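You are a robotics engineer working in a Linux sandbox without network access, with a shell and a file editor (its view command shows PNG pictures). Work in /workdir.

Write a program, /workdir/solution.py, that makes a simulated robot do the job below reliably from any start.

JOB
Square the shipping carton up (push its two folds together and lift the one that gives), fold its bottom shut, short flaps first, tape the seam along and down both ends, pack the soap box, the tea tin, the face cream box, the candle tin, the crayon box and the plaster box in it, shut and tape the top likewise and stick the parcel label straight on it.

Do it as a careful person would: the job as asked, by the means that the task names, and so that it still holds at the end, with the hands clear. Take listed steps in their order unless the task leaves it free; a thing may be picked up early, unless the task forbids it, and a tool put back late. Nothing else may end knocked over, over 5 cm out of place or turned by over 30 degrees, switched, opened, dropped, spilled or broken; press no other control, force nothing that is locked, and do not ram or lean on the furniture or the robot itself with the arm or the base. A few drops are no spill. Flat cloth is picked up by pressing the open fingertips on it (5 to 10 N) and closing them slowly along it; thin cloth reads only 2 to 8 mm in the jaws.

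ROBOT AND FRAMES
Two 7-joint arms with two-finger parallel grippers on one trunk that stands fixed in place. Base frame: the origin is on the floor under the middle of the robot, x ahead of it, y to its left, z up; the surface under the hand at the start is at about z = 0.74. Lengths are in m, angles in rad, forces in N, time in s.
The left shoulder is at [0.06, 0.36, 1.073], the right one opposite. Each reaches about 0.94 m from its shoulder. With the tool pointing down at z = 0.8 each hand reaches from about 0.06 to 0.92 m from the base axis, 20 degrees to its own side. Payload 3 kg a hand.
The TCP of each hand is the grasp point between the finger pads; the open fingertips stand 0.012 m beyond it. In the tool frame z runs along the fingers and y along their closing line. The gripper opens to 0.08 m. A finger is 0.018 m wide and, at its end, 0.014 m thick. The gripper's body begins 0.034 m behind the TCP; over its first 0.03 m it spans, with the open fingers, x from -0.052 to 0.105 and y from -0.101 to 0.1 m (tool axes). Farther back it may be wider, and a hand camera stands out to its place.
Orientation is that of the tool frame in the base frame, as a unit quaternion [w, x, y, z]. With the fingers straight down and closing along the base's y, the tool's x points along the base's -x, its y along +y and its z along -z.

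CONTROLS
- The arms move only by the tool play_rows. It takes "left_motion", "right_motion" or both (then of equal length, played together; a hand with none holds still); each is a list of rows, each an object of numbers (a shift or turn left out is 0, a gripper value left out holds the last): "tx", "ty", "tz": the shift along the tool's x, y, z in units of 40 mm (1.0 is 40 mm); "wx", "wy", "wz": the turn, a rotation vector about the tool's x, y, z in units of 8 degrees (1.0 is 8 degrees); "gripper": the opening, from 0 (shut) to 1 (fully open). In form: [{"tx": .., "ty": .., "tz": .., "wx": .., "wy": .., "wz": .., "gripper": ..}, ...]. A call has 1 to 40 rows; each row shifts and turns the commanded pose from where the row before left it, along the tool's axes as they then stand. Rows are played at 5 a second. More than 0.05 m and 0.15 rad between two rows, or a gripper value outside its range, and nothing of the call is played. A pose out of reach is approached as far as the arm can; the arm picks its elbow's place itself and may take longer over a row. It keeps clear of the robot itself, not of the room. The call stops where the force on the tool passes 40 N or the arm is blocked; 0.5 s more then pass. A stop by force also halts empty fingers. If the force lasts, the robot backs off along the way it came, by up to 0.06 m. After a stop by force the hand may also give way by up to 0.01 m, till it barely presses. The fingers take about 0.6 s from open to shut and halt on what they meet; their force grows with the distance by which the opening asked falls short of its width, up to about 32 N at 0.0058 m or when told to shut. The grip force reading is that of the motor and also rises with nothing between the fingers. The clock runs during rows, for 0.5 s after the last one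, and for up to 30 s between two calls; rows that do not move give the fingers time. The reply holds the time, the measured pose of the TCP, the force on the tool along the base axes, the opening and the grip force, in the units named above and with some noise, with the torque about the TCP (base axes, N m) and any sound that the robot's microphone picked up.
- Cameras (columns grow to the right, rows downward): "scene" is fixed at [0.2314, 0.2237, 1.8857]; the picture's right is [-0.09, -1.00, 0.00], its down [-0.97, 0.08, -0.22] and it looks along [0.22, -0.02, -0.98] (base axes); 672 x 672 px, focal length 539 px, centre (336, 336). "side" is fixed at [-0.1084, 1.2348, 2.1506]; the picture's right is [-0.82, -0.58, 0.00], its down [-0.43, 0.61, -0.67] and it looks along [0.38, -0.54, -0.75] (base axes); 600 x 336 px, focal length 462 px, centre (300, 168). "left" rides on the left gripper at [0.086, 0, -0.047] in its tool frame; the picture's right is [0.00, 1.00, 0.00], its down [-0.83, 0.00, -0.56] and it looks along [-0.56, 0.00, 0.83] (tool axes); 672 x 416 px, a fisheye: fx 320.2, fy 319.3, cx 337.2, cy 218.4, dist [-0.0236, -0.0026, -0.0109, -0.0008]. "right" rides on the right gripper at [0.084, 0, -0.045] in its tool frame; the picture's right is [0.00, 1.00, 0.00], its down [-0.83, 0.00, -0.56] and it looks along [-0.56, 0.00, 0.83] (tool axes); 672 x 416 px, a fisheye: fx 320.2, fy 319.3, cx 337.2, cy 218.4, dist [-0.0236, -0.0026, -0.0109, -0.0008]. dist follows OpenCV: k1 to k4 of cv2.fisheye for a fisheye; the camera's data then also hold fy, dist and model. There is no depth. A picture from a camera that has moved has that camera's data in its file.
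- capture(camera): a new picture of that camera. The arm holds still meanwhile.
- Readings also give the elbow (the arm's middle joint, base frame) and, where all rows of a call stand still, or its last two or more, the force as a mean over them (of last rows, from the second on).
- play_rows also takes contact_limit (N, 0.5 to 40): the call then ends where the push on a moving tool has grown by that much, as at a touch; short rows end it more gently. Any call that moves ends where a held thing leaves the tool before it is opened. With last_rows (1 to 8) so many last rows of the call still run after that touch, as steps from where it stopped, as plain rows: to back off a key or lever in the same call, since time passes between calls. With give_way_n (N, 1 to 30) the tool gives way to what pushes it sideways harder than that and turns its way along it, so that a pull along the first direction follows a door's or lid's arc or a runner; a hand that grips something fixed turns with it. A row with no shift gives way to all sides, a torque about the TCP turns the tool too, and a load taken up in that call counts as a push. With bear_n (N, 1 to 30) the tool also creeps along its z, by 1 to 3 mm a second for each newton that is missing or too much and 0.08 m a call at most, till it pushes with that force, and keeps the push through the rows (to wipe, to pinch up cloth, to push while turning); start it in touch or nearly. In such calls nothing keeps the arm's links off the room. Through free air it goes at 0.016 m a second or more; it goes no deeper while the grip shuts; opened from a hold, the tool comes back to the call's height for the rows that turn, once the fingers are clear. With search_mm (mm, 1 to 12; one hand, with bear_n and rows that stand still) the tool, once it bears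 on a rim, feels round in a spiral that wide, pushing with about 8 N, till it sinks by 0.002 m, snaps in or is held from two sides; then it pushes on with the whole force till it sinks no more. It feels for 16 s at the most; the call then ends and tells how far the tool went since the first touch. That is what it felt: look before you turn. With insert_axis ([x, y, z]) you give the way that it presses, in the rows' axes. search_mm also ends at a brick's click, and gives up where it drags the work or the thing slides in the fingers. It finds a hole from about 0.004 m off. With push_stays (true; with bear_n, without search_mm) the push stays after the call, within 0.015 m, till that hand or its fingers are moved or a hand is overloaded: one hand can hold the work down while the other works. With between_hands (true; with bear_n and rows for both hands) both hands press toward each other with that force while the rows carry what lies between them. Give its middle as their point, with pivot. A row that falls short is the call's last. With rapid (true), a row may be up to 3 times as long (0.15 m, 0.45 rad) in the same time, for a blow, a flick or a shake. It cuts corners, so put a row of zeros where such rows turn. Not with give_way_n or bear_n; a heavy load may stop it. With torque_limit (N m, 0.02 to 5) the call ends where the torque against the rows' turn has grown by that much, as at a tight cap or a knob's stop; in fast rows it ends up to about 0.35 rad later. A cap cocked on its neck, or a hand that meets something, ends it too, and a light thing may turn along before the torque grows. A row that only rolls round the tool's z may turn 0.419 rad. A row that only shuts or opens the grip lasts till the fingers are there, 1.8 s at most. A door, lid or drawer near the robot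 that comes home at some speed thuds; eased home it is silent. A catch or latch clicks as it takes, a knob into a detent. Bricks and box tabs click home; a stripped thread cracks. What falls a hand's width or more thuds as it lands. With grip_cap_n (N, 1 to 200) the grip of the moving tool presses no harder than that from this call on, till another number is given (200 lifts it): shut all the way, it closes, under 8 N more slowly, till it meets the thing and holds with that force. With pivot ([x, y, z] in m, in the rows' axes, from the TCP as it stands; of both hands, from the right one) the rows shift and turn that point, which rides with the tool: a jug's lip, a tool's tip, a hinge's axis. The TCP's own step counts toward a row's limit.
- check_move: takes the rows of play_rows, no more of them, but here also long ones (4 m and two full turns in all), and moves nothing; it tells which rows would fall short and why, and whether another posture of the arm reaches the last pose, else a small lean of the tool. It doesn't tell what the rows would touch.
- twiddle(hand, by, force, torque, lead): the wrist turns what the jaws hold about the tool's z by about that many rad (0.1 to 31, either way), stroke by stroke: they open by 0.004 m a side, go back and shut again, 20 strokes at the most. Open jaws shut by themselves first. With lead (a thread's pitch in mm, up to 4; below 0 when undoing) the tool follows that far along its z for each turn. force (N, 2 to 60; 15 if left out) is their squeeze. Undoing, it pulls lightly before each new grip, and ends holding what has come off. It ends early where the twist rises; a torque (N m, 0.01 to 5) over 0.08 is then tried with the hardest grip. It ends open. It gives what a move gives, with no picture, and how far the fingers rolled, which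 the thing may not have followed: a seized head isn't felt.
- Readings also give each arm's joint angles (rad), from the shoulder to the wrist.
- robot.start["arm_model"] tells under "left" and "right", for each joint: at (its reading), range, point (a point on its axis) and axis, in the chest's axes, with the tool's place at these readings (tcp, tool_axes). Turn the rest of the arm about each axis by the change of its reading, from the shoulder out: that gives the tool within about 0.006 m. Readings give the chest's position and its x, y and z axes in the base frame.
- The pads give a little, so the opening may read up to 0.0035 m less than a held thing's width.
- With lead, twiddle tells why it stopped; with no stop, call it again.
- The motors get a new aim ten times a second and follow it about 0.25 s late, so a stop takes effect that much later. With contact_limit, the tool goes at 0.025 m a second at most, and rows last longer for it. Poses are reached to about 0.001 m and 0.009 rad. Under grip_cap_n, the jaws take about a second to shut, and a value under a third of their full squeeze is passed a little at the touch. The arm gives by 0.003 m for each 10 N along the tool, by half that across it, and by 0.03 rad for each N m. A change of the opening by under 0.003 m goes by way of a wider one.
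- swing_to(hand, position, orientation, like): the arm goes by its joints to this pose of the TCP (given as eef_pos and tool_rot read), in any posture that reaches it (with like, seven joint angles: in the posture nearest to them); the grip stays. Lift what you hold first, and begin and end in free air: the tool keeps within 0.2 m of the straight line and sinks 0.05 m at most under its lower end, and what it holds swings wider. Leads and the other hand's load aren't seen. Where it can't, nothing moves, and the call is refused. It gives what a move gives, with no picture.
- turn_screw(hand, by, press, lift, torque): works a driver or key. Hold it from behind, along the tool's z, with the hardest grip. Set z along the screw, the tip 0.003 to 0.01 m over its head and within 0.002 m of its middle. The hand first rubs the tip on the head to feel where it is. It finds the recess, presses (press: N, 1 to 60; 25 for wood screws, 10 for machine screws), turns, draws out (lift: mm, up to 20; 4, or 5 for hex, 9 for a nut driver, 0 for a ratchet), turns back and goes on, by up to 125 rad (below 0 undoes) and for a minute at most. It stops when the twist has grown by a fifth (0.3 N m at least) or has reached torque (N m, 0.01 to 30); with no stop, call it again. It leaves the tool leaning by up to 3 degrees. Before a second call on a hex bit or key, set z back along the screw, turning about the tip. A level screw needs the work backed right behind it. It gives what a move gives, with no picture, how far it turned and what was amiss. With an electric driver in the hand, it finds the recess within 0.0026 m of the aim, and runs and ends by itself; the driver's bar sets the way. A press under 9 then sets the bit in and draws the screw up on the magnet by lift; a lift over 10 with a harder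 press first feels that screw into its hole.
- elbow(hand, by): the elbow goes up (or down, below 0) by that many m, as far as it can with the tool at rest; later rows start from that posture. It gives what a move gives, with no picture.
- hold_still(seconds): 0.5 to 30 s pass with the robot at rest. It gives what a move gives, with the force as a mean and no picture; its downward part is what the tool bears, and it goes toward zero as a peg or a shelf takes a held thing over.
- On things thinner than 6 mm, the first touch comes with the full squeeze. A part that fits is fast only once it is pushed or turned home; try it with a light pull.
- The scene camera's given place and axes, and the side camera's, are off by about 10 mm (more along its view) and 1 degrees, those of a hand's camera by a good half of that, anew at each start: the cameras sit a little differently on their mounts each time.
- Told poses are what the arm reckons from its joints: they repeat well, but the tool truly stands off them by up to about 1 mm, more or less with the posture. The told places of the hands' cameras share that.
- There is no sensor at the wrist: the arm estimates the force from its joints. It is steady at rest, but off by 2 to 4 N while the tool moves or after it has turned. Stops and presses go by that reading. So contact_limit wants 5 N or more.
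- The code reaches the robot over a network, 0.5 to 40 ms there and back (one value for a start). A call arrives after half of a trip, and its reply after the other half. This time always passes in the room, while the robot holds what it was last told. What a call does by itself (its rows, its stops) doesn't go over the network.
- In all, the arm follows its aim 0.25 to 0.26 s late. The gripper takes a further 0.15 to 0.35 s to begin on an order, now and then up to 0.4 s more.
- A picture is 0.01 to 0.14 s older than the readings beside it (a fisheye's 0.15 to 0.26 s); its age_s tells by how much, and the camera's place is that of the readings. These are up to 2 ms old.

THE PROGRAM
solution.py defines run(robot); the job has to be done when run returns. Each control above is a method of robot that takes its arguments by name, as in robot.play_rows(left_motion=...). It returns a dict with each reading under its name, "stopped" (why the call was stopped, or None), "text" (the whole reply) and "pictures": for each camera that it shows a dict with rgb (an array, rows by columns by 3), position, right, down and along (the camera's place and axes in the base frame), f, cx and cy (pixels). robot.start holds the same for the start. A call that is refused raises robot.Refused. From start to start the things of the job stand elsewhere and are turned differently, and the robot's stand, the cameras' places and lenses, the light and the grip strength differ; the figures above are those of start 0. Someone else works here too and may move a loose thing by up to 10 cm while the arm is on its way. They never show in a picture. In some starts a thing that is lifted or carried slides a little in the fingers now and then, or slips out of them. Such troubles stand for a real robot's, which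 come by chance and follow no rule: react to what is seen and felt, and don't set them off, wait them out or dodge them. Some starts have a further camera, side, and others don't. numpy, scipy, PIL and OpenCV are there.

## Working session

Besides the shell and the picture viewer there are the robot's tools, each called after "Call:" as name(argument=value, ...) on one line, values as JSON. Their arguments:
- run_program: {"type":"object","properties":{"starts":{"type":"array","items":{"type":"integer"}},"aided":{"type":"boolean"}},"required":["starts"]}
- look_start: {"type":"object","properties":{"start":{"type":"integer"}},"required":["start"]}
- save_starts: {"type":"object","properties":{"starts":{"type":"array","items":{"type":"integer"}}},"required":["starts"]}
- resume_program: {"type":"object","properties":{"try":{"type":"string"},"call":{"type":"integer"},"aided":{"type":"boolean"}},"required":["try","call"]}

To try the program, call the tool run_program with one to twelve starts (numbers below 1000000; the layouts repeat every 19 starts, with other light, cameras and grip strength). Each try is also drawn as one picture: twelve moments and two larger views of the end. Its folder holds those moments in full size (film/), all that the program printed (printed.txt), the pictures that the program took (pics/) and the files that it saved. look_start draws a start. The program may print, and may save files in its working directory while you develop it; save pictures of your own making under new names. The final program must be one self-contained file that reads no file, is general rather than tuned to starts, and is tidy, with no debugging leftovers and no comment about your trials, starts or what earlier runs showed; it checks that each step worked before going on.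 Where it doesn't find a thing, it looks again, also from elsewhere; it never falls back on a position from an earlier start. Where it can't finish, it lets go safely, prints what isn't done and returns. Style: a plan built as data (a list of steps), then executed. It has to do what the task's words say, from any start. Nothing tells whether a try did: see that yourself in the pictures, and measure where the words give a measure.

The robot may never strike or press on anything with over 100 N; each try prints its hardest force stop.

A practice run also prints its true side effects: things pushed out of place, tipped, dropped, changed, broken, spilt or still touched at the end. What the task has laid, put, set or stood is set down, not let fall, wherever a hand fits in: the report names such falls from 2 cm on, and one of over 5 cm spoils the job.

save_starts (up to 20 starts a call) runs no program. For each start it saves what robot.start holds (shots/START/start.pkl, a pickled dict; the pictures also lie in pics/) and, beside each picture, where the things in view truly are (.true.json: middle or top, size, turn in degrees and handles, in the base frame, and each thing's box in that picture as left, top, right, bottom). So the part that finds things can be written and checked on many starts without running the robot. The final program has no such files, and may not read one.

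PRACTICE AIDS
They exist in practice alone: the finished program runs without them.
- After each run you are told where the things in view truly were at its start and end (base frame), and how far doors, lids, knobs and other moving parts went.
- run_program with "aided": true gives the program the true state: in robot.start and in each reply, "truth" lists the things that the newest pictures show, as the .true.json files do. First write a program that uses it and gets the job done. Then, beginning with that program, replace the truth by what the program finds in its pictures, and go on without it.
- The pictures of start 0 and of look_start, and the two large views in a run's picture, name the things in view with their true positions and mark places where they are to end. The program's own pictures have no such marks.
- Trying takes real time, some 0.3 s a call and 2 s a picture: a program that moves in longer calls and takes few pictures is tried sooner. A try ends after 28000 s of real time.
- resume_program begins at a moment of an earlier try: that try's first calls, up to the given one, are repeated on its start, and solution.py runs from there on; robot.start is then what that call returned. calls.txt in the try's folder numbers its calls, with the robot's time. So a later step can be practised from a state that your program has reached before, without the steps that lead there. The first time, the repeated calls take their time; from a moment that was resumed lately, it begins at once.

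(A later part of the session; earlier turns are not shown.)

```bash
cd /workdir && cat src/h_job.py
```

```text
# ---------------------------------------------------------------------------- the job

# Where the left and right hand look over the table from: x, y, z, yaw, pitch, roll.
ROUND = (((0.42, 0.45, 1.12, 0, 0, 0), (0.42, -0.12, 1.12, 0, 0, 0)),
         ((0.50, 0.50, 1.08, 0, 40, 0), (0.52, 0.05, 1.08, 0, 32, 0)),
         ((0.50, 0.62, 1.08, -20, 15, -30), (0.50, -0.10, 1.10, -45, 10, -25)),
         ((0.50, 0.32, 1.10, 45, 10, 25), (0.52, -0.28, 1.06, 0, 40, 0)),
         ((0.52, 0.20, 1.10, -30, 25, 0), (0.45, -0.20, 1.10, 30, 15, 15)))
SQUEEZE = 0.0085


def hands_at(*poses):
    return np.concatenate([placed(tool, hand_balls()) for tool in poses])


def border_balls(corners):
    return np.pad(outline(corners, 0.025)[:, 0], ((0, 0), (0, 1)))


class Job:
    """The steps of the job, and what is known of the things."""

    def __init__(self, robot):
        self.rig = Rig(robot)
        self.eyes = Eyes(self.rig)
        self.table = self.tray = self.leaflet = self.gun = self.label = self.flat = self.carton = None

    # ------------------------------------------------------------------------ looking

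    def look_round(self):
        views = []
        for stations in ROUND:
            self.rig.reach(*(shift(x, y, z) @ turn(X, roll) @ turn(Z, yaw) @ turn(Y, pitch) @ DOWN
                             for x, y, z, yaw, pitch, roll in stations))
            views += self.eyes.snap()
        return views

    def survey(self):
        views = self.look_round()
        self.eyes.calibrate(views)
        top = TopView(views, TABLE + 0.005)
        self.table, self.tray, self.leaflet = find_table(top), find_tray(top), find_leaflet(top)
        self.gun, self.label, self.flat = find_gun(views), find_label(views, FEEDER_TOP), find_flat(views)[0]
        self.rig.room = {**furniture(self.table), "tray": tray_boxes(self.tray), "gun": gun_boxes(self.gun),
                         "leaflet": leaflet_boxes(self.leaflet), "feeder": feeder_boxes(self.label),
                         "items": item_boxes(find_items(views, self.tray))}

    def expect(self, carton):
        self.carton, self.rig.room["carton"] = carton, carton.boxes()

    def watch(self, hand, distance=0.36):
        return look_pose(apply(self.carton.frame, (0, 0, -0.03)), -60 if hand == "left" else 60, 45, distance)

    def see_carton(self):
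        self.rig.reach(*map(self.watch, HANDS))
        self.expect(find_carton(self.eyes.snap(), self.carton))
        return self.carton

    # ------------------------------------------------------------------------ choosing places

    def free_spot(self, balls, near, yaws, inset, extra=lambda spot: 0):
        """A frame on the table, close to the given one, at which the balls are clear of everything."""
        edge, others = self.table[0, 3], self.rig.boxes(but=("table", "carton", "shelf", "stand"))
        places = np.array(list(itertools.product(max(edge + inset, 0.45) + np.arange(0, 0.13, 0.01),
                                                 near[1, 3] + np.arange(-0.2, 0.201, 0.01), [TABLE], [0])))
        spots = []
        for yaw in yaws:
            gaps = clearance(placed(turn(Z, yaw), balls) + places[:, None], others)
            costs = (norm(places[:, :2] - near[:2, 3], axis=1) + abs(wrap(yaw - yaw_of(near))) / 400
                     + 15 * np.maximum(0.008 - gaps, 0) + 2 * np.maximum(0.025 - gaps, 0))
            spots += [(costs[k], level(*places[k, :3], yaw)) for k in np.argsort(costs)[:5]]
        return min(spots, key=lambda spot: spot[0] + extra(spot[1]))[1]

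    def work_spot(self):
        """Where the right arm can run the tape gun over the carton from end to end."""
        shoulder, others = self.rig.arms["right"].shoulder, self.rig.boxes(but=("table", "carton", "stand"))
        walls = border_balls(oblong(-0.125, -0.09, 0.125, 0.09, 0.015))
        hand = hands_at(*lifted(TAPE_TRACK[:12], UPRIGHT_RIM - TABLE))

        def cost(spot):
            return (abs(norm(spot[:2, 3] - shoulder[:2]) - 0.635) + abs(spot[1, 3] - 0.06) / 3
                    + 2 * max(self.table[0, 3] + 0.115 - spot[0, 3], 0)
                    + 10 * max(0.01 - clearance(placed(spot, hand), self.rig.room["leaflet"]), 0)
                    + 10 * max(0.045 - clearance(placed(spot, walls), others), 0))

        return min((level(*shoulder[:2], TABLE, bearing) @ shift(distance) @ turn(Z, -47)
                    for distance in (0.62, 0.635, 0.65) for bearing in range(28, 62)), key=cost)

    # ------------------------------------------------------------------------ setting the carton up

    def see_flat(self):
        self.flat = find_flat_near(self.eyes.snap(), self.flat)
        return self.flat

    def lay_out(self):
        """Slides the flat carton to where both hands have room at its folds."""
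        rig = self.rig
        border = border_balls(oblong(-0.122, -0.138, 0.292, 0.138, 0.01))
        needed = np.concatenate([border, hands_at(stop_pose(-0.01), raise_pose(2, 0, -0.01))])
        middle = shift(WIDTH / 2)

        def scraping(spot):
            way = [placed(between(self.flat @ middle, spot, share) @ inv(middle), border) for share in sweep(0, 1, 0.1)]
            gaps = clearance(np.array(way), rig.boxes(but=("table", "carton", "stand")))
            overhang = self.table[0, 3] - apply(spot, (-0.205, -0.07, 0))[0]
            return 15 * max(min(gaps[0], 0.012) - gaps.min(), overhang, 0) + (yaw_of(spot) + 90) ** 2 / 4000

        spot = self.free_spot(placed(inv(middle), needed), self.flat @ middle, range(-110, -64, 5), 0.12, scraping)

        def hands(*stations):
            return {hand: [lifted(drag_pose(hand, between(self.flat @ middle, spot, share) @ inv(middle)), z)
                           for share, z in stations] for hand in HANDS}

        rig.reach(**hands((0, 0.2)), jaws=dict.fromkeys(HANDS, 0.004))
        self.see_flat()
        slide = [(share, -0.004) for share in sweep(0, 1, 1 / (1 + apart(self.flat, spot)[1] // 10))]
        rig.reach(**hands((0, 0.012), *slide))
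        rig.go(**hands(slide[0]), speed=0.025)
        rig.go(**hands(*slide), speed=0.05)
        rig.rise(*HANDS)
        self.flat = spot @ inv(middle)

    def square(self):
        """Pushes the folds together, lifts the right one, and bends the creases past square."""
        rig = self.rig
        rig.reach(self.flat @ shift(0.03, 0, 0.22) @ stop_pose(0), self.flat @ shift(-0.02, -0.05, 0.22) @ raise_pose(2, 0),
                  jaws={"left": 0.03, "right": OPEN})
        flat = self.see_flat()

        def arc(start, end):
            return [flat @ raise_pose(a, np.interp(a, (20, 80, 92), (0.007, 0.0104, 0.0135))) for a in sweep(start, end, 5)]

        left, right = flat @ stop_pose(-0.01), flat @ raise_pose(2, 0.0005, -0.01)
        rig.reach([lifted(left, 0.03), left], [lifted(right, 0.03), right, *arc(8, 135)])
        rig.go(lifted(left, 0.005), right, speed=0.08)
        rig.go([left, flat @ stop_pose(0.008)], [right, flat @ raise_pose(2, 0.0005)], speed=0.02)
        rig.go(right=[flat @ raise_pose(a, 0.0005) for a in (5, 8, 12, 16, 20, 25, 30, 35, 40)], speed=0.04)
        rig.wait(1)
        rig.go(right=[flat @ raise_pose(*a) for a in ((30, 0.001, -0.002), (20, 0.003, -0.008), (12, 0.007, -0.012))]
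               + arc(12, 90), speed=0.08)
        rig.go(left=[flat @ shift(-x, 0, z) @ stop_pose(0) for x, z in ((0.02, 0.02), (0.05, 0.1), (0.06, 0.21))])
        rig.go(right=arc(95, 135), speed=0.08)
        rig.wait(4)
        rig.go(right=arc(130, 85) + [flat @ shift(0.02, 0, 0.05) @ raise_pose(85, 0)], speed=0.12)
        self.expect(Carton(flat @ shift(0.0475, -HEIGHT / 2, LONG.hinge + CARD / 2) @ turn(X, 90), 0, (0,) * 4, (0,) * 4))
        if abs(self.see_carton().skew) > 12:
            raise Trouble("the carton is not square")

    def tumble(self, start, end, half, first, last):
        """Both hands squeeze the carton, lift it, and roll it by swinging from the first angle to the last.

        start and end are level frames midway between the hands, with x toward the right hand.
        """
        rig = self.rig

        def hands(*stations):
            return {hand: [frame @ squeeze_pose(side, half + gap, angle) for frame, gap, angle in stations]
                    for hand, side in zip(HANDS, (-1, 1))}

        high = [lifted(frame, TABLE + 0.21 - frame[2, 3]) for frame in (start, end)]
        carry = [(between(*high, share), -SQUEEZE, first + (last - first) * share) for share in sweep(0, 1, 1 / 12)]
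        rig.reach(**hands((lifted(start, 0.04), 0.04, first), (start, 0, first), *carry, (end, 0.02, last)),
                  jaws=dict.fromkeys(HANDS, 0.03))
        rig.go(**hands((start, 0.012, first)), speed=0.15)
        rig.go(**hands((start, -SQUEEZE, first)), speed=0.03)
        rig.go(**hands(*carry, (lifted(end, 0.012), -SQUEEZE, last)), speed=0.2)
        rig.go(**hands((end, -SQUEEZE, last), (end, 0.006, last)), speed=0.04)
        rig.go(**hands((lifted(end, 0.01), 0.025, last), (lifted(end, 0.06), 0.05, last)))
        self.expect(self.carton._replace(frame=end @ turn(X, last - first) @ inv(start) @ self.carton.frame))

    def tumbling_spot(self, half, *grips):
        """Room to turn the carton, and for the hands at these heights and angles."""
        hands = [shift(z=z) @ squeeze_pose(side, half + 0.02, angle) for z, angle in grips for side in (-1, 1)]
        return self.free_spot(np.concatenate([hands_at(*hands), beads((0, 0, 0.01), (0, 0, 0.27), 0.15)]),
                              level(*self.work_spot()[:3, 3], -90), range(-105, -69, 5), 0.11)

    def upturn(self):
        """Stands the carton on its top flaps."""
        half, height = LENGTH / 2 + CARD, LONG.length + HEIGHT / 2 + 0.001
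        start = level(*apply(self.carton.frame, (0, 0, -HEIGHT / 2)), yaw_of(self.carton.frame))
        self.tumble(start, lifted(self.tumbling_spot(half, (height, -60)), height), half, 30, -60)
        # Named this way round, it will be turned clockwise, so that its dragging flaps keep it square.
        self.expect(self.carton._replace(frame=self.carton.frame @ turn(Z, 180)))
        self.see_carton()

    def bring(self):
        """Draws the carton to the work spot by its right flap."""
        rig, spot = self.rig, self.work_spot()
        for _ in range(4):
            frame = self.carton.frame
            goal = lifted(spot, frame[2, 3] - TABLE)
            distance, angle = apart(frame, goal)
            if distance < 0.012 and angle < 3:
                return
            point = flap_point(LONG, -1, self.carton.upper[2], 0.07)
            path = rig.easiest("right", [[between(frame, goal, share) @ pose(point) @ axes(-Z, way * X)
                                          for share in sweep(0, 1, 8 / max(angle, 8))] for way in (-1, 1)])
            rig.reach(right=[lifted(path[0], 0.04), *path], jaws={"right": 0.04})
            rig.go(right=path[0], speed=0.12)
            rig.jaws("right", 0)
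            rig.go(right=[lifted(tool, 0.004) for tool in path], speed=0.1)
            rig.jaws("right", 0.04)
            rig.rise("right")
            self.expect(self.carton._replace(frame=goal))
            self.see_carton()
        raise Trouble("the carton does not follow to the work spot")

    def turn_upright(self):
        """Two quarter turns, end over end."""
        half, on_end, upright = WIDTH / 2 + CARD, LENGTH / 2 + CARD + 0.001, 0.075
        spot = self.tumbling_spot(half, (on_end + 0.015, -62), (upright, 28))
        self.tumble(self.carton.frame @ shift(z=-0.04) @ turn(Z, -90), lifted(spot, on_end), half, -60, 30)
        frame = self.see_carton().frame
        start = level(*apply(frame, (0.015, 0, -upright)), yaw_of(frame @ turn(Z, -90)))
        self.tumble(start, lifted(spot, upright + CARD), half, -62, 28)
        self.expect(Carton(self.carton.frame @ shift(z=-HEIGHT) @ turn(Y, 180), 0, (0,) * 4, (90,) * 4))
        self.see_carton()

    # ------------------------------------------------------------------------ flaps

    def bend(self, flaps, angle, sway=0.0):
        """Creases a pair of flaps to this angle, from which they spring about half way back.

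        Swaying to and fro on the table lets a carton that is out of square give way to them.
        """
        rig, carton, inward, paths = self.rig, self.carton, angle > 0, {}
        far_hand = "right" if flaps is SHORT and apply(carton.frame, 0.2 * X)[1] < 0.03 else "left"
        upper = list(carton.upper)
        for hand in HANDS:
            side = 1 if hand == far_hand else -1
            k = flaps.first + (side > 0)
            arc = [carton.frame @ bend_pose(hand, flaps, side, a, inward)
                   for a in np.linspace(upper[k], angle, 31 if sway else abs(angle) // 12 + 4)]
            beside = pose(carton.frame[:3, :3] @ flaps.out * side * (0.016 if inward else -0.012)) @ arc[0]
            back = [arc[round(share * (len(arc) - 1))] for share in (0.85, 0.7, 0.5)]
            arc = [pose(carton.frame[:3, 1] * sway * sin(60 * n) * (n > 6)) @ tool for n, tool in enumerate(arc)]
            paths[hand] = [lifted(beside, 0.045), beside, *arc], [*back, lifted(back[-1], 0.08)]
            upper[k] = (upper[k] + angle) / 2
        rig.reach(**{hand: there for hand, (there, _) in paths.items()}, jaws=dict.fromkeys(HANDS, OPEN))
        rig.go(**{hand: there[1:] for hand, (there, _) in paths.items()}, speed=0.12)
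        rig.wait(1)
        rig.go(**{hand: back for hand, (_, back) in paths.items()}, speed=0.15)
        self.expect(carton._replace(upper=upper))
        self.see_carton()

    def fold_short(self, angle):
        self.bend(SHORT, angle, 0.011 if abs(self.carton.skew) > 1.5 else 0)
        if min(self.carton.upper[:2]) < 45:
            raise Trouble("a short flap is still open")

    def fold_long(self):
        """Pins the short flaps and folds the long ones over them; the left hand stays on these."""
        rig, frame = self.rig, self.carton.frame
        right, left = self.carton.upper[2:]
        pin = frame @ pin_pose()
        push = [frame @ push_pose(angle) for angle in sweep(right, 45, 8)]
        ready = push[0] @ shift(z=-0.018)
        flatten = [frame @ push_pose(angle) for angle in (52, 60, 70, 80, 92)]
        rig.reach([frame @ shift(0, -0.01, 0.11) @ pin_pose(), pin], [ready @ shift(z=-0.03), *push, *flatten],
                  jaws={"left": OPEN, "right": 0})
        rig.go([frame @ shift(0, -0.01, 0.03) @ pin_pose(), pin], ready, speed=0.1)
        rig.go(right=push, speed=0.08)
        rig.go(left=[frame @ shift(0, y, z) @ pin_pose() for y, z in ((0.01, 0.03), (0.03, 0.12))])
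        rig.go(right=flatten, speed=0.08)
        self.expect(self.carton._replace(upper=(90, 90, 90, left)))
        hold = [frame @ hold_pose(angle) for angle in sweep(left, 90, 10)]
        beside = hold[0] @ shift(0, 0.015)
        rig.reach(left=[lifted(beside, 0.05), *hold], jaws={"left": 0.06})
        rig.go(left=[beside, *hold], speed=0.1)
        rig.go(left=lifted(hold[-1], -0.005), speed=0.03)
        rig.go(right=frame @ shift(0.01, -0.05, 0.07) @ push_pose(92))
        self.expect(self.carton._replace(upper=(90,) * 4))
        rig.reach(right=look_pose(apply(frame, (0.03, 0, -0.02)), yaw_of(frame) + 85, 42, 0.36))
        self.expect(find_carton(self.eyes.snap(), self.carton))

    # ------------------------------------------------------------------------ taping

    def take_gun(self):
        rig = self.rig
        rig.reach(right=self.gun @ shift(0.03, 0, 0.17) @ GUN_GRIP, jaws={"right": 0.045})
        self.gun = find_gun_near(self.eyes.snap("right"), self.gun)
        grip = self.gun @ GUN_GRIP
        rig.reach(right=[lifted(grip, 0.07), grip])
        rig.go(right=lifted(grip, 0.004), speed=0.12)
        rig.go(right=grip, speed=0.03)
        if not 0.017 < rig.jaws("right", 0) < 0.026:
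            raise Trouble("the tape gun is not in the hand")
        rig.room["gun"], rig.load["right"] = [], placed(inv(GUN_GRIP), GUN_BALLS)
        rig.rise("right", by=0.08)

    def tape(self):
        """Runs the gun up the far end, along the seam and down the near end, and cuts the tape there."""
        rig, frame = self.rig, self.carton.frame
        rig.reach(right=frame @ TAPE_TRACK)
        rig.go(right=frame @ TAPE_APPROACH, speed=0.1)
        rig.heard.clear()
        rig.go(right=frame @ TAPE_CLIMB, speed=0.04)
        rig.go(right=frame @ TAPE_FAR_HALF, speed=0.07)
        if rig.opening("right") > 0.0245:
            raise Trouble("the tape gun has caught on the carton")
        brace = frame @ brace_pose()
        rig.rise("left", by=0.03, speed=0.1)
        rig.reach(left=[lifted(brace, 0.03), brace], jaws={"left": OPEN})
        rig.go(left=lifted(brace, -0.004), speed=0.06)
        rig.go(right=frame @ TAPE_NEAR_HALF, speed=0.15)
        rig.go(right=frame @ TAPE_DESCENT, speed=0.05)
        rig.go(right=frame @ TAPE_CUT, speed=0.06, spin=18)
        rig.go(right=frame @ TAPE_LEAVE, speed=0.15)
        rig.go(left=frame @ shift(0, 0.06, 0.08) @ brace_pose())
        if "rip" not in rig.heard or "snap" not in rig.heard:
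            raise Trouble("the tape was not heard to run and part")

    def return_gun(self):
        rig, grip = self.rig, self.gun @ GUN_GRIP
        rig.reach(right=[lifted(grip, 0.06), grip])
        rig.go(right=lifted(grip, 0.015), speed=0.12)
        rig.go(right=lifted(grip, 0.001), speed=0.04)
        rig.jaws("right", 0.045)
        rig.room["gun"], rig.load["right"] = gun_boxes(self.gun), np.zeros((0, 4))
        rig.rise("right", by=0.08)
        self.see_carton()

    # ------------------------------------------------------------------------ packing

    def grips(self, item, place):
        """The ways to take an item that lies at place, so that it will stand level in the carton."""
        height, off = (item.size[2] - 0.008, -0.008) if item.side > 0 else (max(item.size[2] - 0.009, 0.015), 0.008)
        facing = pose(rotation=item_pose(item, 0, 0)[:3, :3])
        turns = range(0, 360, 15) if item.round else range(0, 360, 90) if item.side > 0 else (90, 270)
        away = np.cross(unit((place[:3, 3] - self.rig.arms["left"].shoulder) * (1, 1, 0)), Z)
        for lean in (0, 6, 12):
            for angle in turns:
                grip = place @ turn(Z, angle) @ shift(0, off, height) @ facing
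                yield lean, pose(grip[:3, 3], turn(away, lean)[:3, :3] @ grip[:3, :3])

    def pack(self, item):
        rig, (length, width, height) = self.rig, item.size
        rig.reach(look_pose(self.tray[:3, 3], -20, 64, 0.27), self.watch("right", 0.46))
        views = self.eyes.snap()
        places = find_items(views[:1], self.tray)
        frame = self.carton.frame
        rig.room["items"] = item_boxes({each: place for each, place in places.items() if each is not item})
        others = rig.boxes(but=("tray", "table"))
        opening = width + 0.014
        choices = list(self.grips(item, places[item]))
        costs = [lean / 150 + 20 * max(0.002 - clearance(placed(grip, hand_balls(opening)), others), 0) for lean, grip in choices]
        over, grip = rig.easiest("left", [[lifted(grip, 0.06), grip] for _, grip in choices], costs)
        rig.reach(left=[over, grip], jaws={"left": opening})
        rig.go(left=grip, speed=0.1)
        if abs(rig.jaws("left", 0) - width) > 0.006:
            raise Trouble(f"the {item.name} is not in the hand")
        rig.load["left"] = placed(inv(grip) @ places[item], np.array(beads((width / 2 - length / 2, 0, height / 2), (length / 2 - width / 2, 0, height / 2), 0.03)))
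        rig.go(left=over)
        level_z, row = grip[2, 3] - places[item][2, 3], item.row
        down = [frame @ item_pose(item, x, z) for x, z in ((0, 0.19), (0, level_z + 0.03), (0.012 * row, level_z + 0.012))]
        push = [frame @ item_pose(item, x * row, height + z, lean * row)
                for x, z, lean in ((0.008, 0.024, 0), (-0.036, 0.024, 24), (-0.036, 0.004, 24), (0.006, 0.002, 0))]
        rig.reach(left=down + push)
        rig.go(left=down, speed=0.15)
        rig.go(left=lifted(down[-1], -0.014), speed=0.04)
        rig.jaws("left", width + 0.012)
        rig.load["left"] = np.zeros((0, 4))
        if row:
            rig.go(left=push[0], speed=0.1)
            rig.go(left=push[1], speed=0.1, jaws={"left": 0})
            rig.go(left=push[2:], speed=0.08)
            rig.jaws("left", OPEN)
        rig.go(left=[frame @ item_pose(item, 0, height + 0.025), down[0]], jaws={"left": width + 0.012})

    # ------------------------------------------------------------------------ labelling

    def stick_label(self):
        rig, frame = self.rig, self.carton.frame
        pinch = shift(-0.042) @ turn(Y, 50) @ shift(-0.013) @ axes(X, Y)
        rig.reach(right=look_pose(self.label[:3, 3], -45, 64, 0.22), jaws={"right": 0.036})
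        self.label = find_label_near(self.eyes.snap("right"), self.label)
        grip = self.label @ pinch
        back = self.label @ shift(-0.04) @ pinch
        rig.reach(right=[lifted(back, 0.06), back, grip])
        rig.go(right=back)
        rig.go(right=grip, speed=0.08)
        rig.jaws("right", 0)
        rig.go(right=self.label @ shift(-0.07, 0, 0.07) @ pinch, speed=0.06)
        rig.load["right"] = np.array(beads((0, 0, 0.03), (0, 0, 0.09), 0.04))
        rig.rise("right")
        goal = frame @ shift(0, -0.045, CARD / 2)
        lay = [goal @ shift(0, 0, z) @ pinch for z in (0.14, 0.09, 0.018)]
        press = goal @ fingertip((0.04, 0, 0), turn(Y, 25) @ axes(-Z, X))
        rig.reach(right=lay)
        rig.go(right=lay[1:], speed=0.08)
        self.eyes.snap()
        rig.reach(left=[lifted(press, 0.06), press], jaws={"left": 0.02})
        rig.go(left=lifted(press, 0.001), speed=0.06)
        rig.jaws("right", 0.006)
        rig.go(right=[goal @ shift(-0.03, 0, 0.03) @ pinch, goal @ shift(-0.08, 0, 0.1) @ pinch], speed=0.06)
        rig.load["right"] = np.zeros((0, 4))
        rig.reach(right=self.watch("right", 0.42))
        rig.go(left=goal @ fingertip((-0.05, 0, -0.003), axes(-Z, X)), speed=0.06)
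        rig.rise("left")
        self.see_carton()


Step = namedtuple("Step", "title action arguments", defaults=[()])


def shutting(part, depth):
    return [Step(f"fold the {part}'s short flaps", Job.fold_short, (depth,)),
            Step(f"fold the {part}'s long flaps", Job.fold_long),
            Step("take the tape gun", Job.take_gun),
            Step(f"tape the {part}", Job.tape),
            Step("put the tape gun back", Job.return_gun)]


PLAN = [
    Step("find the things", Job.survey),
    Step("make room round the flat carton", Job.lay_out),
    Step("square the carton up", Job.square),
    Step("turn its bottom up", Job.upturn),
    Step("bring it into the tape gun's reach", Job.bring),
    *shutting("bottom", 128),
    Step("turn the carton upright", Job.turn_upright),
    Step("bring it into the tape gun's reach", Job.bring),
    Step("spread the top's short flaps", Job.bend, (SHORT, -24)),
    Step("spread the top's long flaps", Job.bend, (LONG, -60)),
    *(Step(f"pack the {item.name}", Job.pack, (item,)) for item in ITEMS),
    Step("set the top's long flaps upright", Job.bend, (LONG, 5)),
    *shutting("top", 120),
    Step("stick the label on", Job.stick_label),
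]
```

```bash
cd /workdir && cat src/c_view.py src/d_find.py src/e_room.py src/f_eyes.py
```

```text
# ---------------------------------------------------------------------------- sight

# Colours as log(red / green) and log(blue / green), less the same for the table's wood.
COLOURS = {"wood": (0, 0), "grey": (-0.23, 0.37), "yellow": (-0.05, -0.62), "green": (-0.9, -0.03),
           "pink": (0.15, 0.48), "purple": (0.1, 0.95), "orange": (0.3, -0.5), "blue": (-0.7, 0.75)}


class View:
    """One picture of a hand's fisheye camera."""

    def __init__(self, picture, hand, robot_balls):
        self.hand, self.lens = hand, picture
        self.frame = pose(picture["position"]) @ axes(vec(*picture["along"]), vec(*picture["right"]))
        self.centre, self.focal = vec(picture["cx"], picture["cy"]), vec(picture["f"], picture["fy"])
        self.light = np.log(picture["rgb"].astype("f4") + 8)
        rows, columns = self.light.shape[:2]
        pixels = np.stack(np.meshgrid(np.arange(2, columns, 4), np.arange(2, rows, 4)), -1)
        rays, clear = self.rays(pixels), norm(pixels - self.centre, axis=-1) < 330
        for ball in robot_balls:
            way = ball[:3] - self.eye
            if norm(way) > ball[3] + 0.02:
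                clear &= rays @ way < math.sqrt(way @ way - ball[3] ** 2)
        clear[[0, -1]] = False
        self.clear = cv2.resize(clear.astype("f4"), (columns, rows), interpolation=cv2.INTER_NEAREST)
        smooth = cv2.GaussianBlur(self.light, (0, 0), 0.9)
        self.slopes = [cv2.Sobel(smooth, -1, 1 - k, k) / 8 for k in (0, 1)]
        self.masks = {}

    @property
    def eye(self):
        return self.frame[:3, 3]

    def correct(self, mount, wood):
        """Allows for how the camera sits on its mount, and sorts the pixels by colour."""
        self.frame = self.frame @ mount
        light = cv2.GaussianBlur(self.light, (0, 0), 0.8) - wood
        tint, shade = light[..., ::2] - light[..., 1:2], light.mean(-1)
        nearest = np.argmin([((tint - colour) ** 2).sum(-1) for colour in COLOURS.values()], axis=0)
        masks = {name: nearest == k for k, name in enumerate(COLOURS)}
        sample = (self.clear > 0) & (masks["wood"] | (masks["wood"].mean() < 0.03))
        shade -= np.median(shade[sample])
        masks["white"], masks["dark"] = masks["grey"] & (shade > 0.15), masks["grey"] & (shade <= 0.15)
        self.masks = {name: mask.astype("f4") for name, mask in masks.items()}
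        return self

    def bent(self, angle):
        return 1 + sum(k * angle ** (2 * n + 2) for n, k in enumerate(self.lens["dist"]))

    def pixels(self, points):
        local = (points - self.eye) @ self.frame[:3, :3]
        aside = norm(local[..., :2], axis=-1, keepdims=True) + 1e-12
        angle = np.minimum(np.arctan2(aside, local[..., 2:]), 1.4)
        return self.centre + self.focal * local[..., :2] / aside * angle * self.bent(angle)

    def rays(self, pixels):
        aside = (pixels - self.centre) / self.focal + 1e-9
        angle = seen = norm(aside, axis=-1, keepdims=True)
        for _ in range(6):
            angle = np.minimum(seen / self.bent(angle), 1.4)
        return np.concatenate([aside / seen * np.sin(angle), np.cos(angle)], -1) @ self.frame[:3, :3].T

    def sees(self, points, solids=()):
        seen = sample(self.clear, self.pixels(points)) > 0.9
        for solid in solids:
            seen &= ~solid.hides(self.eye, points)
        return seen

    def edge(self, pixels, normals):
        """From 0 to 1, how clearly an edge with the row's normal runs through each pixel."""
        right, down = (sample(slope, pixels) for slope in self.slopes)
        a, b = normals.T[:, :, None, None]
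        step = np.maximum(norm(a * right + b * down, axis=-1) - 2 * norm(b * right - a * down, axis=-1), 0)
        return step / (step + 0.04)


def sample(image, pixels):
    grid = np.float32(pixels if pixels.ndim == 3 else pixels[None])
    return cv2.remap(image, grid, None, cv2.INTER_LINEAR).reshape(pixels.shape[:-1] + image.shape[2:])


def oblong(x0, y0, x1, y1, z=0.0):
    return np.array([(x0, y0, z), (x1, y0, z), (x1, y1, z), (x0, y1, z)], float)


def disc(centre, radius):
    return centre + radius * np.array([(cos(a), sin(a), 0) for a in range(0, 360, 10)])


def line(a, b, step=0.005):
    """A straight edge, cut into short pieces."""
    points = np.linspace(a, b, math.ceil(norm(np.subtract(a, b)) / step - 1e-6) + 1)
    return np.stack([points[:-1], points[1:]], 1)


def outline(corners, step=0.005):
    return np.concatenate([line(a, b, step) for a, b in zip(corners, np.roll(corners, -1, 0))])


def fit(views, model, values, spans, rounds=(1, 0.35, 0.12, 0.04)):
    """Lays a model's edges on the pictures' edges; returns the values and how well they lie.

    model(*values) gives the pieces of its edges and the solids that may hide them.
    """
    values, spans = vec(*values), vec(*spans)
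    ticks = np.linspace(-1, 1, {1: 41, 2: 21, 3: 13, 4: 7}[len(values)])
    grid, middle, quality = np.array(list(itertools.product(ticks, repeat=len(values)))), 60, 0.0
    for share in rounds:
        pieces, solids = model(*values)
        nudged = [model(*(values + nudge))[0].mean(1) for nudge in np.diag(spans * share / 100)]
        score, count = np.zeros(len(grid)), 0
        for view in views:
            seen = view.sees(pieces.mean(1), solids)
            if not seen.any():
                continue
            pixels = view.pixels(pieces[seen].mean(1))
            along = unit(view.pixels(pieces[seen, 1]) - view.pixels(pieces[seen, 0]))
            normals = along[:, ::-1] * (-1, 1)
            rates = np.array([100 * ((view.pixels(n[seen]) - pixels) * normals).sum(1) for n in nudged])
            reach = np.abs(rates).sum(0) + 1e-6
            offsets = reach[:, None, None] * np.linspace(-1, 1, 2 * middle + 1)[:, None]
            edges = view.edge(pixels[:, None] + normals[:, None] * offsets, normals)
            edges = maximum_filter1d(edges, 2 * (middle // len(ticks) // 2) + 1, axis=1)
            index = np.rint(middle * (1 + grid @ rates / reach)).astype(int)
            score += edges[np.arange(len(edges)), index].sum(1)
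            count += len(edges)
        if count:
            values, quality = values + grid[score.argmax()] * spans * share, score.max() / count
    return values, quality


def fit_frame(views, frame, pieces, solids=(), reach=0.012, angle=5):
    """fit for a rigid thing that may have slid and turned on the table."""
    def model(x, y, yaw):
        placed = level(x, y, frame[2, 3], yaw)
        return apply(placed, pieces), [Box(placed @ s.frame, -s.half, s.half) for s in solids]

    (x, y, yaw), quality = fit(views, model, (*frame[:2, 3], yaw_of(frame)), (reach, reach, angle))
    return level(x, y, frame[2, 3], yaw), quality


class TopView:
    """The pictures laid onto a level plane."""

    def __init__(self, views, z, low=(0.1, -0.75), high=(1.1, 0.85), cell=0.004):
        self.views, self.z, self.cell = views, z, cell
        self.xs, self.ys = (np.arange(a, b, cell) for a, b in zip(low, high))
        self.points = np.stack(np.broadcast_arrays(self.xs, self.ys[:, None], z), -1)
        self.pixels = [view.pixels(self.points) for view in views]
        self.weights = [(sample(view.clear, pixels) > 0.9) / norm(self.points - view.eye, axis=-1) ** 6
                        for view, pixels in zip(views, self.pixels)]

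    def blend(self, layers):
        return np.float32(sum(w * layer for w, layer in zip(self.weights, layers)) / (sum(self.weights) + 1e-9))

    def colour(self, name):
        return self.blend(sample(view.masks[name], pixels) for view, pixels in zip(self.views, self.pixels))

    def strokes(self):
        """The edges, as the cosine and sine of twice their normals' angle."""
        layers = []
        for view, pixels in zip(self.views, self.pixels):
            shade = cv2.GaussianBlur(sample(view.light.mean(-1), pixels), (0, 0), 0.7)
            slope = (cv2.Sobel(shade, -1, 1, 0) + 1j * cv2.Sobel(shade, -1, 0, 1)) / 8
            layers.append(slope ** 2 / (np.abs(slope) ** 2 + 0.02 ** 2))
        parts = [self.blend(part(layer) for layer in layers) for part in (np.real, np.imag)]
        return [part - cv2.GaussianBlur(part, (0, 0), 5) for part in parts]

    def search(self, layers, kernels, yaws):
        """The frame at which kernels(yaw) agree best with the layers, and how well."""
        best = (None, -np.inf)
        for yaw in yaws:
            score = sum(cv2.filter2D(layer, -1, kernel, borderType=cv2.BORDER_CONSTANT)
                        for layer, kernel in zip(layers, kernels(yaw)))
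            row, column = np.unravel_index(score.argmax(), score.shape)
            if score[row, column] > best[1]:
                best = level(self.xs[column], self.ys[row], self.z, yaw), score[row, column]
        return best

    def find_patches(self, patches, yaws):
        """Searches for a pattern of (colour, weight, polygon); it scores each colour's share."""
        size = int(max(norm(shape[:, :2], axis=1).max() for _, _, shape in patches) / self.cell) + 2
        names = sorted({name for name, _, _ in patches})

        def kernels(yaw):
            drawn = {name: np.zeros((2 * size + 1,) * 2, "f4") for name in names}
            for name, weight, shape in patches:
                corners = np.int32(16 * (apply(turn(Z, yaw), shape)[:, :2] / self.cell + size))
                patch = cv2.fillPoly(np.zeros_like(drawn[name]), [corners], 1, shift=4)
                drawn[name] += weight * patch / patch.sum()
            return drawn.values()

        return self.search([self.colour(name) for name in names], kernels, yaws)

    def find_edges(self, pieces, yaws):
        size = int(norm(pieces[..., :2], axis=-1).max() / self.cell) + 3

        def kernels(yaw):
            turned = apply(turn(Z, yaw), pieces)
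            columns, rows = np.rint(turned.mean(1)[:, :2] / self.cell + size).astype(int).T
            along = unit(turned[:, 1] - turned[:, 0])
            drawn = np.zeros((2 * size + 1,) * 2, "c8")
            drawn[rows, columns] = -(along[:, 0] + 1j * along[:, 1]) ** 2 / len(pieces)
            return [cv2.GaussianBlur(part.copy(), (0, 0), 0.6) for part in (drawn.real, drawn.imag)]

        return self.search(self.strokes(), kernels, yaws)


def wood_colour(views):
    light = np.concatenate([view.light[view.clear > 0][::7] for view in views])
    warmth = light[:, 0] - light[:, 2]
    return np.median(light[warmth > np.percentile(warmth, 85) - 0.2], axis=0)


def camera_mounts(views):
    """How each hand's camera sits off its told place: rays to the same spot have to meet."""
    top, spots = TopView(views, TABLE + 0.04, (0.2, -0.65), (1.05, 0.8), 0.0012), []
    for view, pixels in zip(views, top.pixels):
        shade = cv2.normalize(np.exp(view.light.mean(-1) / 2), None, 0, 255, cv2.NORM_MINMAX)
        clear = sample(cv2.erode(view.clear, np.ones((13, 13))), pixels)
        keys, looks = cv2.SIFT_create(1500, contrastThreshold=0.02).detectAndCompute(
            np.uint8(sample(shade, pixels)), np.uint8(clear))
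        points = sample(np.float32(top.points), np.array([key.pt for key in keys]) - 0.25)
        spots.append((unit(points - view.eye) @ view.frame[:3, :3], looks))
    pairs = np.unique([(i, j, *spots[i][0][best.queryIdx], *spots[j][0][best.trainIdx])
                       for i, j in itertools.combinations(range(len(views)), 2)
                       for best, second in cv2.BFMatcher().knnMatch(spots[i][1], spots[j][1], k=2)
                       if best.distance < 0.72 * second.distance], axis=0)

    def mounts(values):
        return {hand: pose(v[:3], Rotation.from_rotvec(v[3:]).as_matrix())
                for hand, v in zip(HANDS, values.reshape(2, 6))}

    def meeting(values, pairs):
        """By how many pixels each pair of rays miss each other, and at what height."""
        mount = mounts(values)
        frames = np.array([view.frame @ mount[view.hand] for view in views])
        one, two = frames[pairs[:, :2].astype(int).T]
        a = np.einsum("nij,nj->ni", one[:, :3, :3], pairs[:, 2:5])
        b = np.einsum("nij,nj->ni", two[:, :3, :3], pairs[:, 5:])
        base, normal = two[:, :3, 3] - one[:, :3, 3], np.cross(a, b)
        far_a, far_b = ((np.cross(base, ray) * normal).sum(1) / (normal ** 2).sum(1) for ray in (b, a))
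        miss = views[0].focal[0] * (base * unit(normal)).sum(1) / np.hypot(far_a, far_b)
        return miss, one[:, 2, 3] + far_a * a[:, 2]

    values, usual = np.zeros(12), np.tile([0.006] * 3 + [0.008] * 3, 2)
    miss, height = meeting(values, pairs)
    pairs = pairs[(np.abs(miss) < 20) & (height > TABLE - 0.06) & (height < TABLE + 0.3)]
    if len(pairs) < 60:
        raise Trouble("the pictures show too little to set the hands' cameras by")
    for leeway in (4, 1, 0.4):
        values = least_squares(lambda v: np.r_[meeting(v, pairs)[0], 0.4 * v / usual], values,
                               loss="cauchy", f_scale=leeway, x_scale=usual).x
    return mounts(values)


def find_table(top):
    """The frame at the table's near left corner."""
    wood = top.colour("wood")

    def rise(profile):
        return np.convolve(profile, [1] * 8 + [-1] * 8, "same")

    ahead = rise(wood[np.abs(top.ys) < 0.4].mean(0))[top.xs < 0.6]
    aside = rise(wood[:, np.abs(top.xs - 0.6) < 0.15].mean(1))
    sides = np.interp(top.ys - TABLE_WIDTH, top.ys, aside) - aside
    return shift(top.xs[ahead.argmax()], top.ys[np.where(top.ys > 0.35, sides, 0).argmax()], TABLE)


def find_tray(top):
    inner, outer = oblong(-0.16, -0.095, 0.16, 0.095), oblong(-0.18, -0.115, 0.18, 0.115)
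    frame, score = top.find_patches([("wood", -3, inner), ("wood", 2, outer), ("dark", 0.5, inner),
                                     *((c, 4, inner) for c in ("yellow", "green", "pink", "purple"))],
                                    range(0, 180, 4))
    return frame if score > 0.5 else None


def find_leaflet(top):
    """The middle of the leaflet's foot, with x pointing under it."""
    frame, score = top.find_patches([("grey", 1, oblong(0, -0.21, 0.02, 0.21)),
                                     ("white", 0.5, oblong(0, -0.21, 0.15, 0.21)),
                                     ("wood", 1, oblong(-0.02, -0.21, 0, 0.21))], range(-30, 31, 2))
    return frame if score > 1.5 else None


GUN_EDGES = np.concatenate([outline(disc(ROLL, ROLL_RADIUS)), outline(disc(ROLL, CORE_RADIUS)),
                            *(line((-0.06, y, z), (0.055, y, z), 0.003)
                              for y in (-0.011, 0.011) for z in (-0.017, 0.017)),
                            line((-0.06, -0.011, 0.017), (-0.06, 0.011, 0.017), 0.002)])
GUN_SOLIDS = [Box(pose(), (-0.06, -0.011, -0.017), (0.06, 0.011, 0.017)),
              Box(pose(ROLL), (-0.04, -0.04, -0.048), (0.04, 0.04, 0))]


def find_gun(views, **area):
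    top = TopView(views, GUN_HEIGHT + 0.02, **area)
    frame, score = top.find_patches([("blue", 1, disc(ROLL, CORE_RADIUS)), ("orange", 2, disc(ROLL, ROLL_RADIUS)),
                                     ("orange", -1, disc(ROLL, CORE_RADIUS)),
                                     ("blue", 1, oblong(-0.06, -0.011, 0.06, 0.011))], range(0, 360, 4))
    if score < 1.6:
        return None
    frame[2, 3] = GUN_HEIGHT
    return fit_frame(views, frame, GUN_EDGES, GUN_SOLIDS)[0]


def find_label(views, z, **area):
    """The label's middle, with x along it and pointing away from the robot."""
    a, b = LABEL_LENGTH / 2, LABEL_WIDTH / 2
    paper = oblong(-a, -b, a, b)
    frame, score = TopView(views, z, **area).find_patches(
        [("white", 2, paper), ("white", -1.7, oblong(-a - 0.014, -b - 0.014, a + 0.014, b + 0.014))],
        range(-90, 90, 6))
    return fit_frame(views, frame, outline(paper, 0.003), reach=0.008)[0] if score > 0.45 else None


def flat_edges():
    """The flat carton from above, in the frame of the long wall that lies on the table."""
    left, joint, right = -LENGTH / 2, WIDTH - LENGTH / 2, WIDTH + LENGTH / 2
    pieces = []
    for flaps, a, b, z in ((SHORT, left, joint, 0.007), (LONG, joint, right, FLAT_TOP)):
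        crease = HEIGHT / 2 + flaps.height
        edge = crease + flaps.length
        pieces += [line((a, y, z), (b, y, FLAT_TOP)) for y in (-edge, -crease, crease, edge)]
        pieces += [line((a, -edge, z), (a, edge, z)), line((b, -edge, FLAT_TOP), (b, edge, FLAT_TOP))]
    return np.concatenate(pieces)


def find_flat(views, **area):
    frame, score = TopView(views, TABLE + 0.011, cell=0.003, **area).find_edges(flat_edges(), range(0, 360, 2))
    frame[2, 3] = TABLE
    frame, quality = fit_frame(views, frame, flat_edges(), reach=0.008, angle=2.5)
    return frame, score, quality


def furniture(table):
    """The table, the robot's stand, the rack at the table's right end and the shelf over its far side."""
    return {"table": [Box(table, (0, 0.6, -0.1), (0.8, -TABLE_WIDTH, 0))],
            "stand": [Box(pose(), (-0.2, -0.05, 0.7), (-0.11, 0.05, 2)), Box(pose(), (-0.3, -0.5, 0), (0.17, 0.5, TABLE))],
            "rack": [Box(table, (-1, -TABLE_WIDTH - 0.02, -0.7), (0.8, -2, 1.3))],
            "shelf": [Box(table, (0.58, 1, 0.56), (1, -2, 0.9))]}


def tray_boxes(tray):
    return [Box(shift(z=TABLE - tray[2, 3]) @ tray, (-0.162, -0.097, 0), (0.162, 0.097, 0.016))]


def item_boxes(places):
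    return [(Drum if item.round else Box)(place, vec(*item.size) * (-0.5, -0.5, 0), vec(*item.size) * (0.5, 0.5, 1))
            for item, place in places.items()]


def leaflet_boxes(leaflet):
    return [Box(leaflet @ turn(Y, 20), (0, -0.215, 0), (0.18, 0.215, 0.283))]


def gun_boxes(gun):
    return [Box(gun, (-0.06, -0.012, -0.029), (0.08, 0.012, 0.018)),
            Drum(gun, (0.076, -0.028, -0.029), (0.184, 0.08, 0.029)),
            Box(gun, (0.17, -0.046, -0.029), (0.248, 0, 0.029))]


def feeder_boxes(label):
    return [Box(label, (-0.034, -0.06, TABLE - FEEDER_TOP), (0.085, 0.06, 0))]


class Eyes:
    """Takes pictures with the hands' cameras, and finds the things in them."""

    def __init__(self, rig):
        self.rig, self.mounts, self.wood = rig, None, None

    def snap(self, *hands):
        self.rig.wait()
        balls = np.concatenate([self.rig.body(hand)[0] for hand in HANDS])
        views = [View(self.rig.robot.capture(camera=hand)["pictures"][hand], hand, balls) for hand in hands or HANDS]
        return [view.correct(self.mounts[view.hand], self.wood) for view in views] if self.mounts else views

    def calibrate(self, views):
        self.mounts, self.wood = camera_mounts(views), wood_colour(views)
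        for view in views:
            view.correct(self.mounts[view.hand], self.wood)
```

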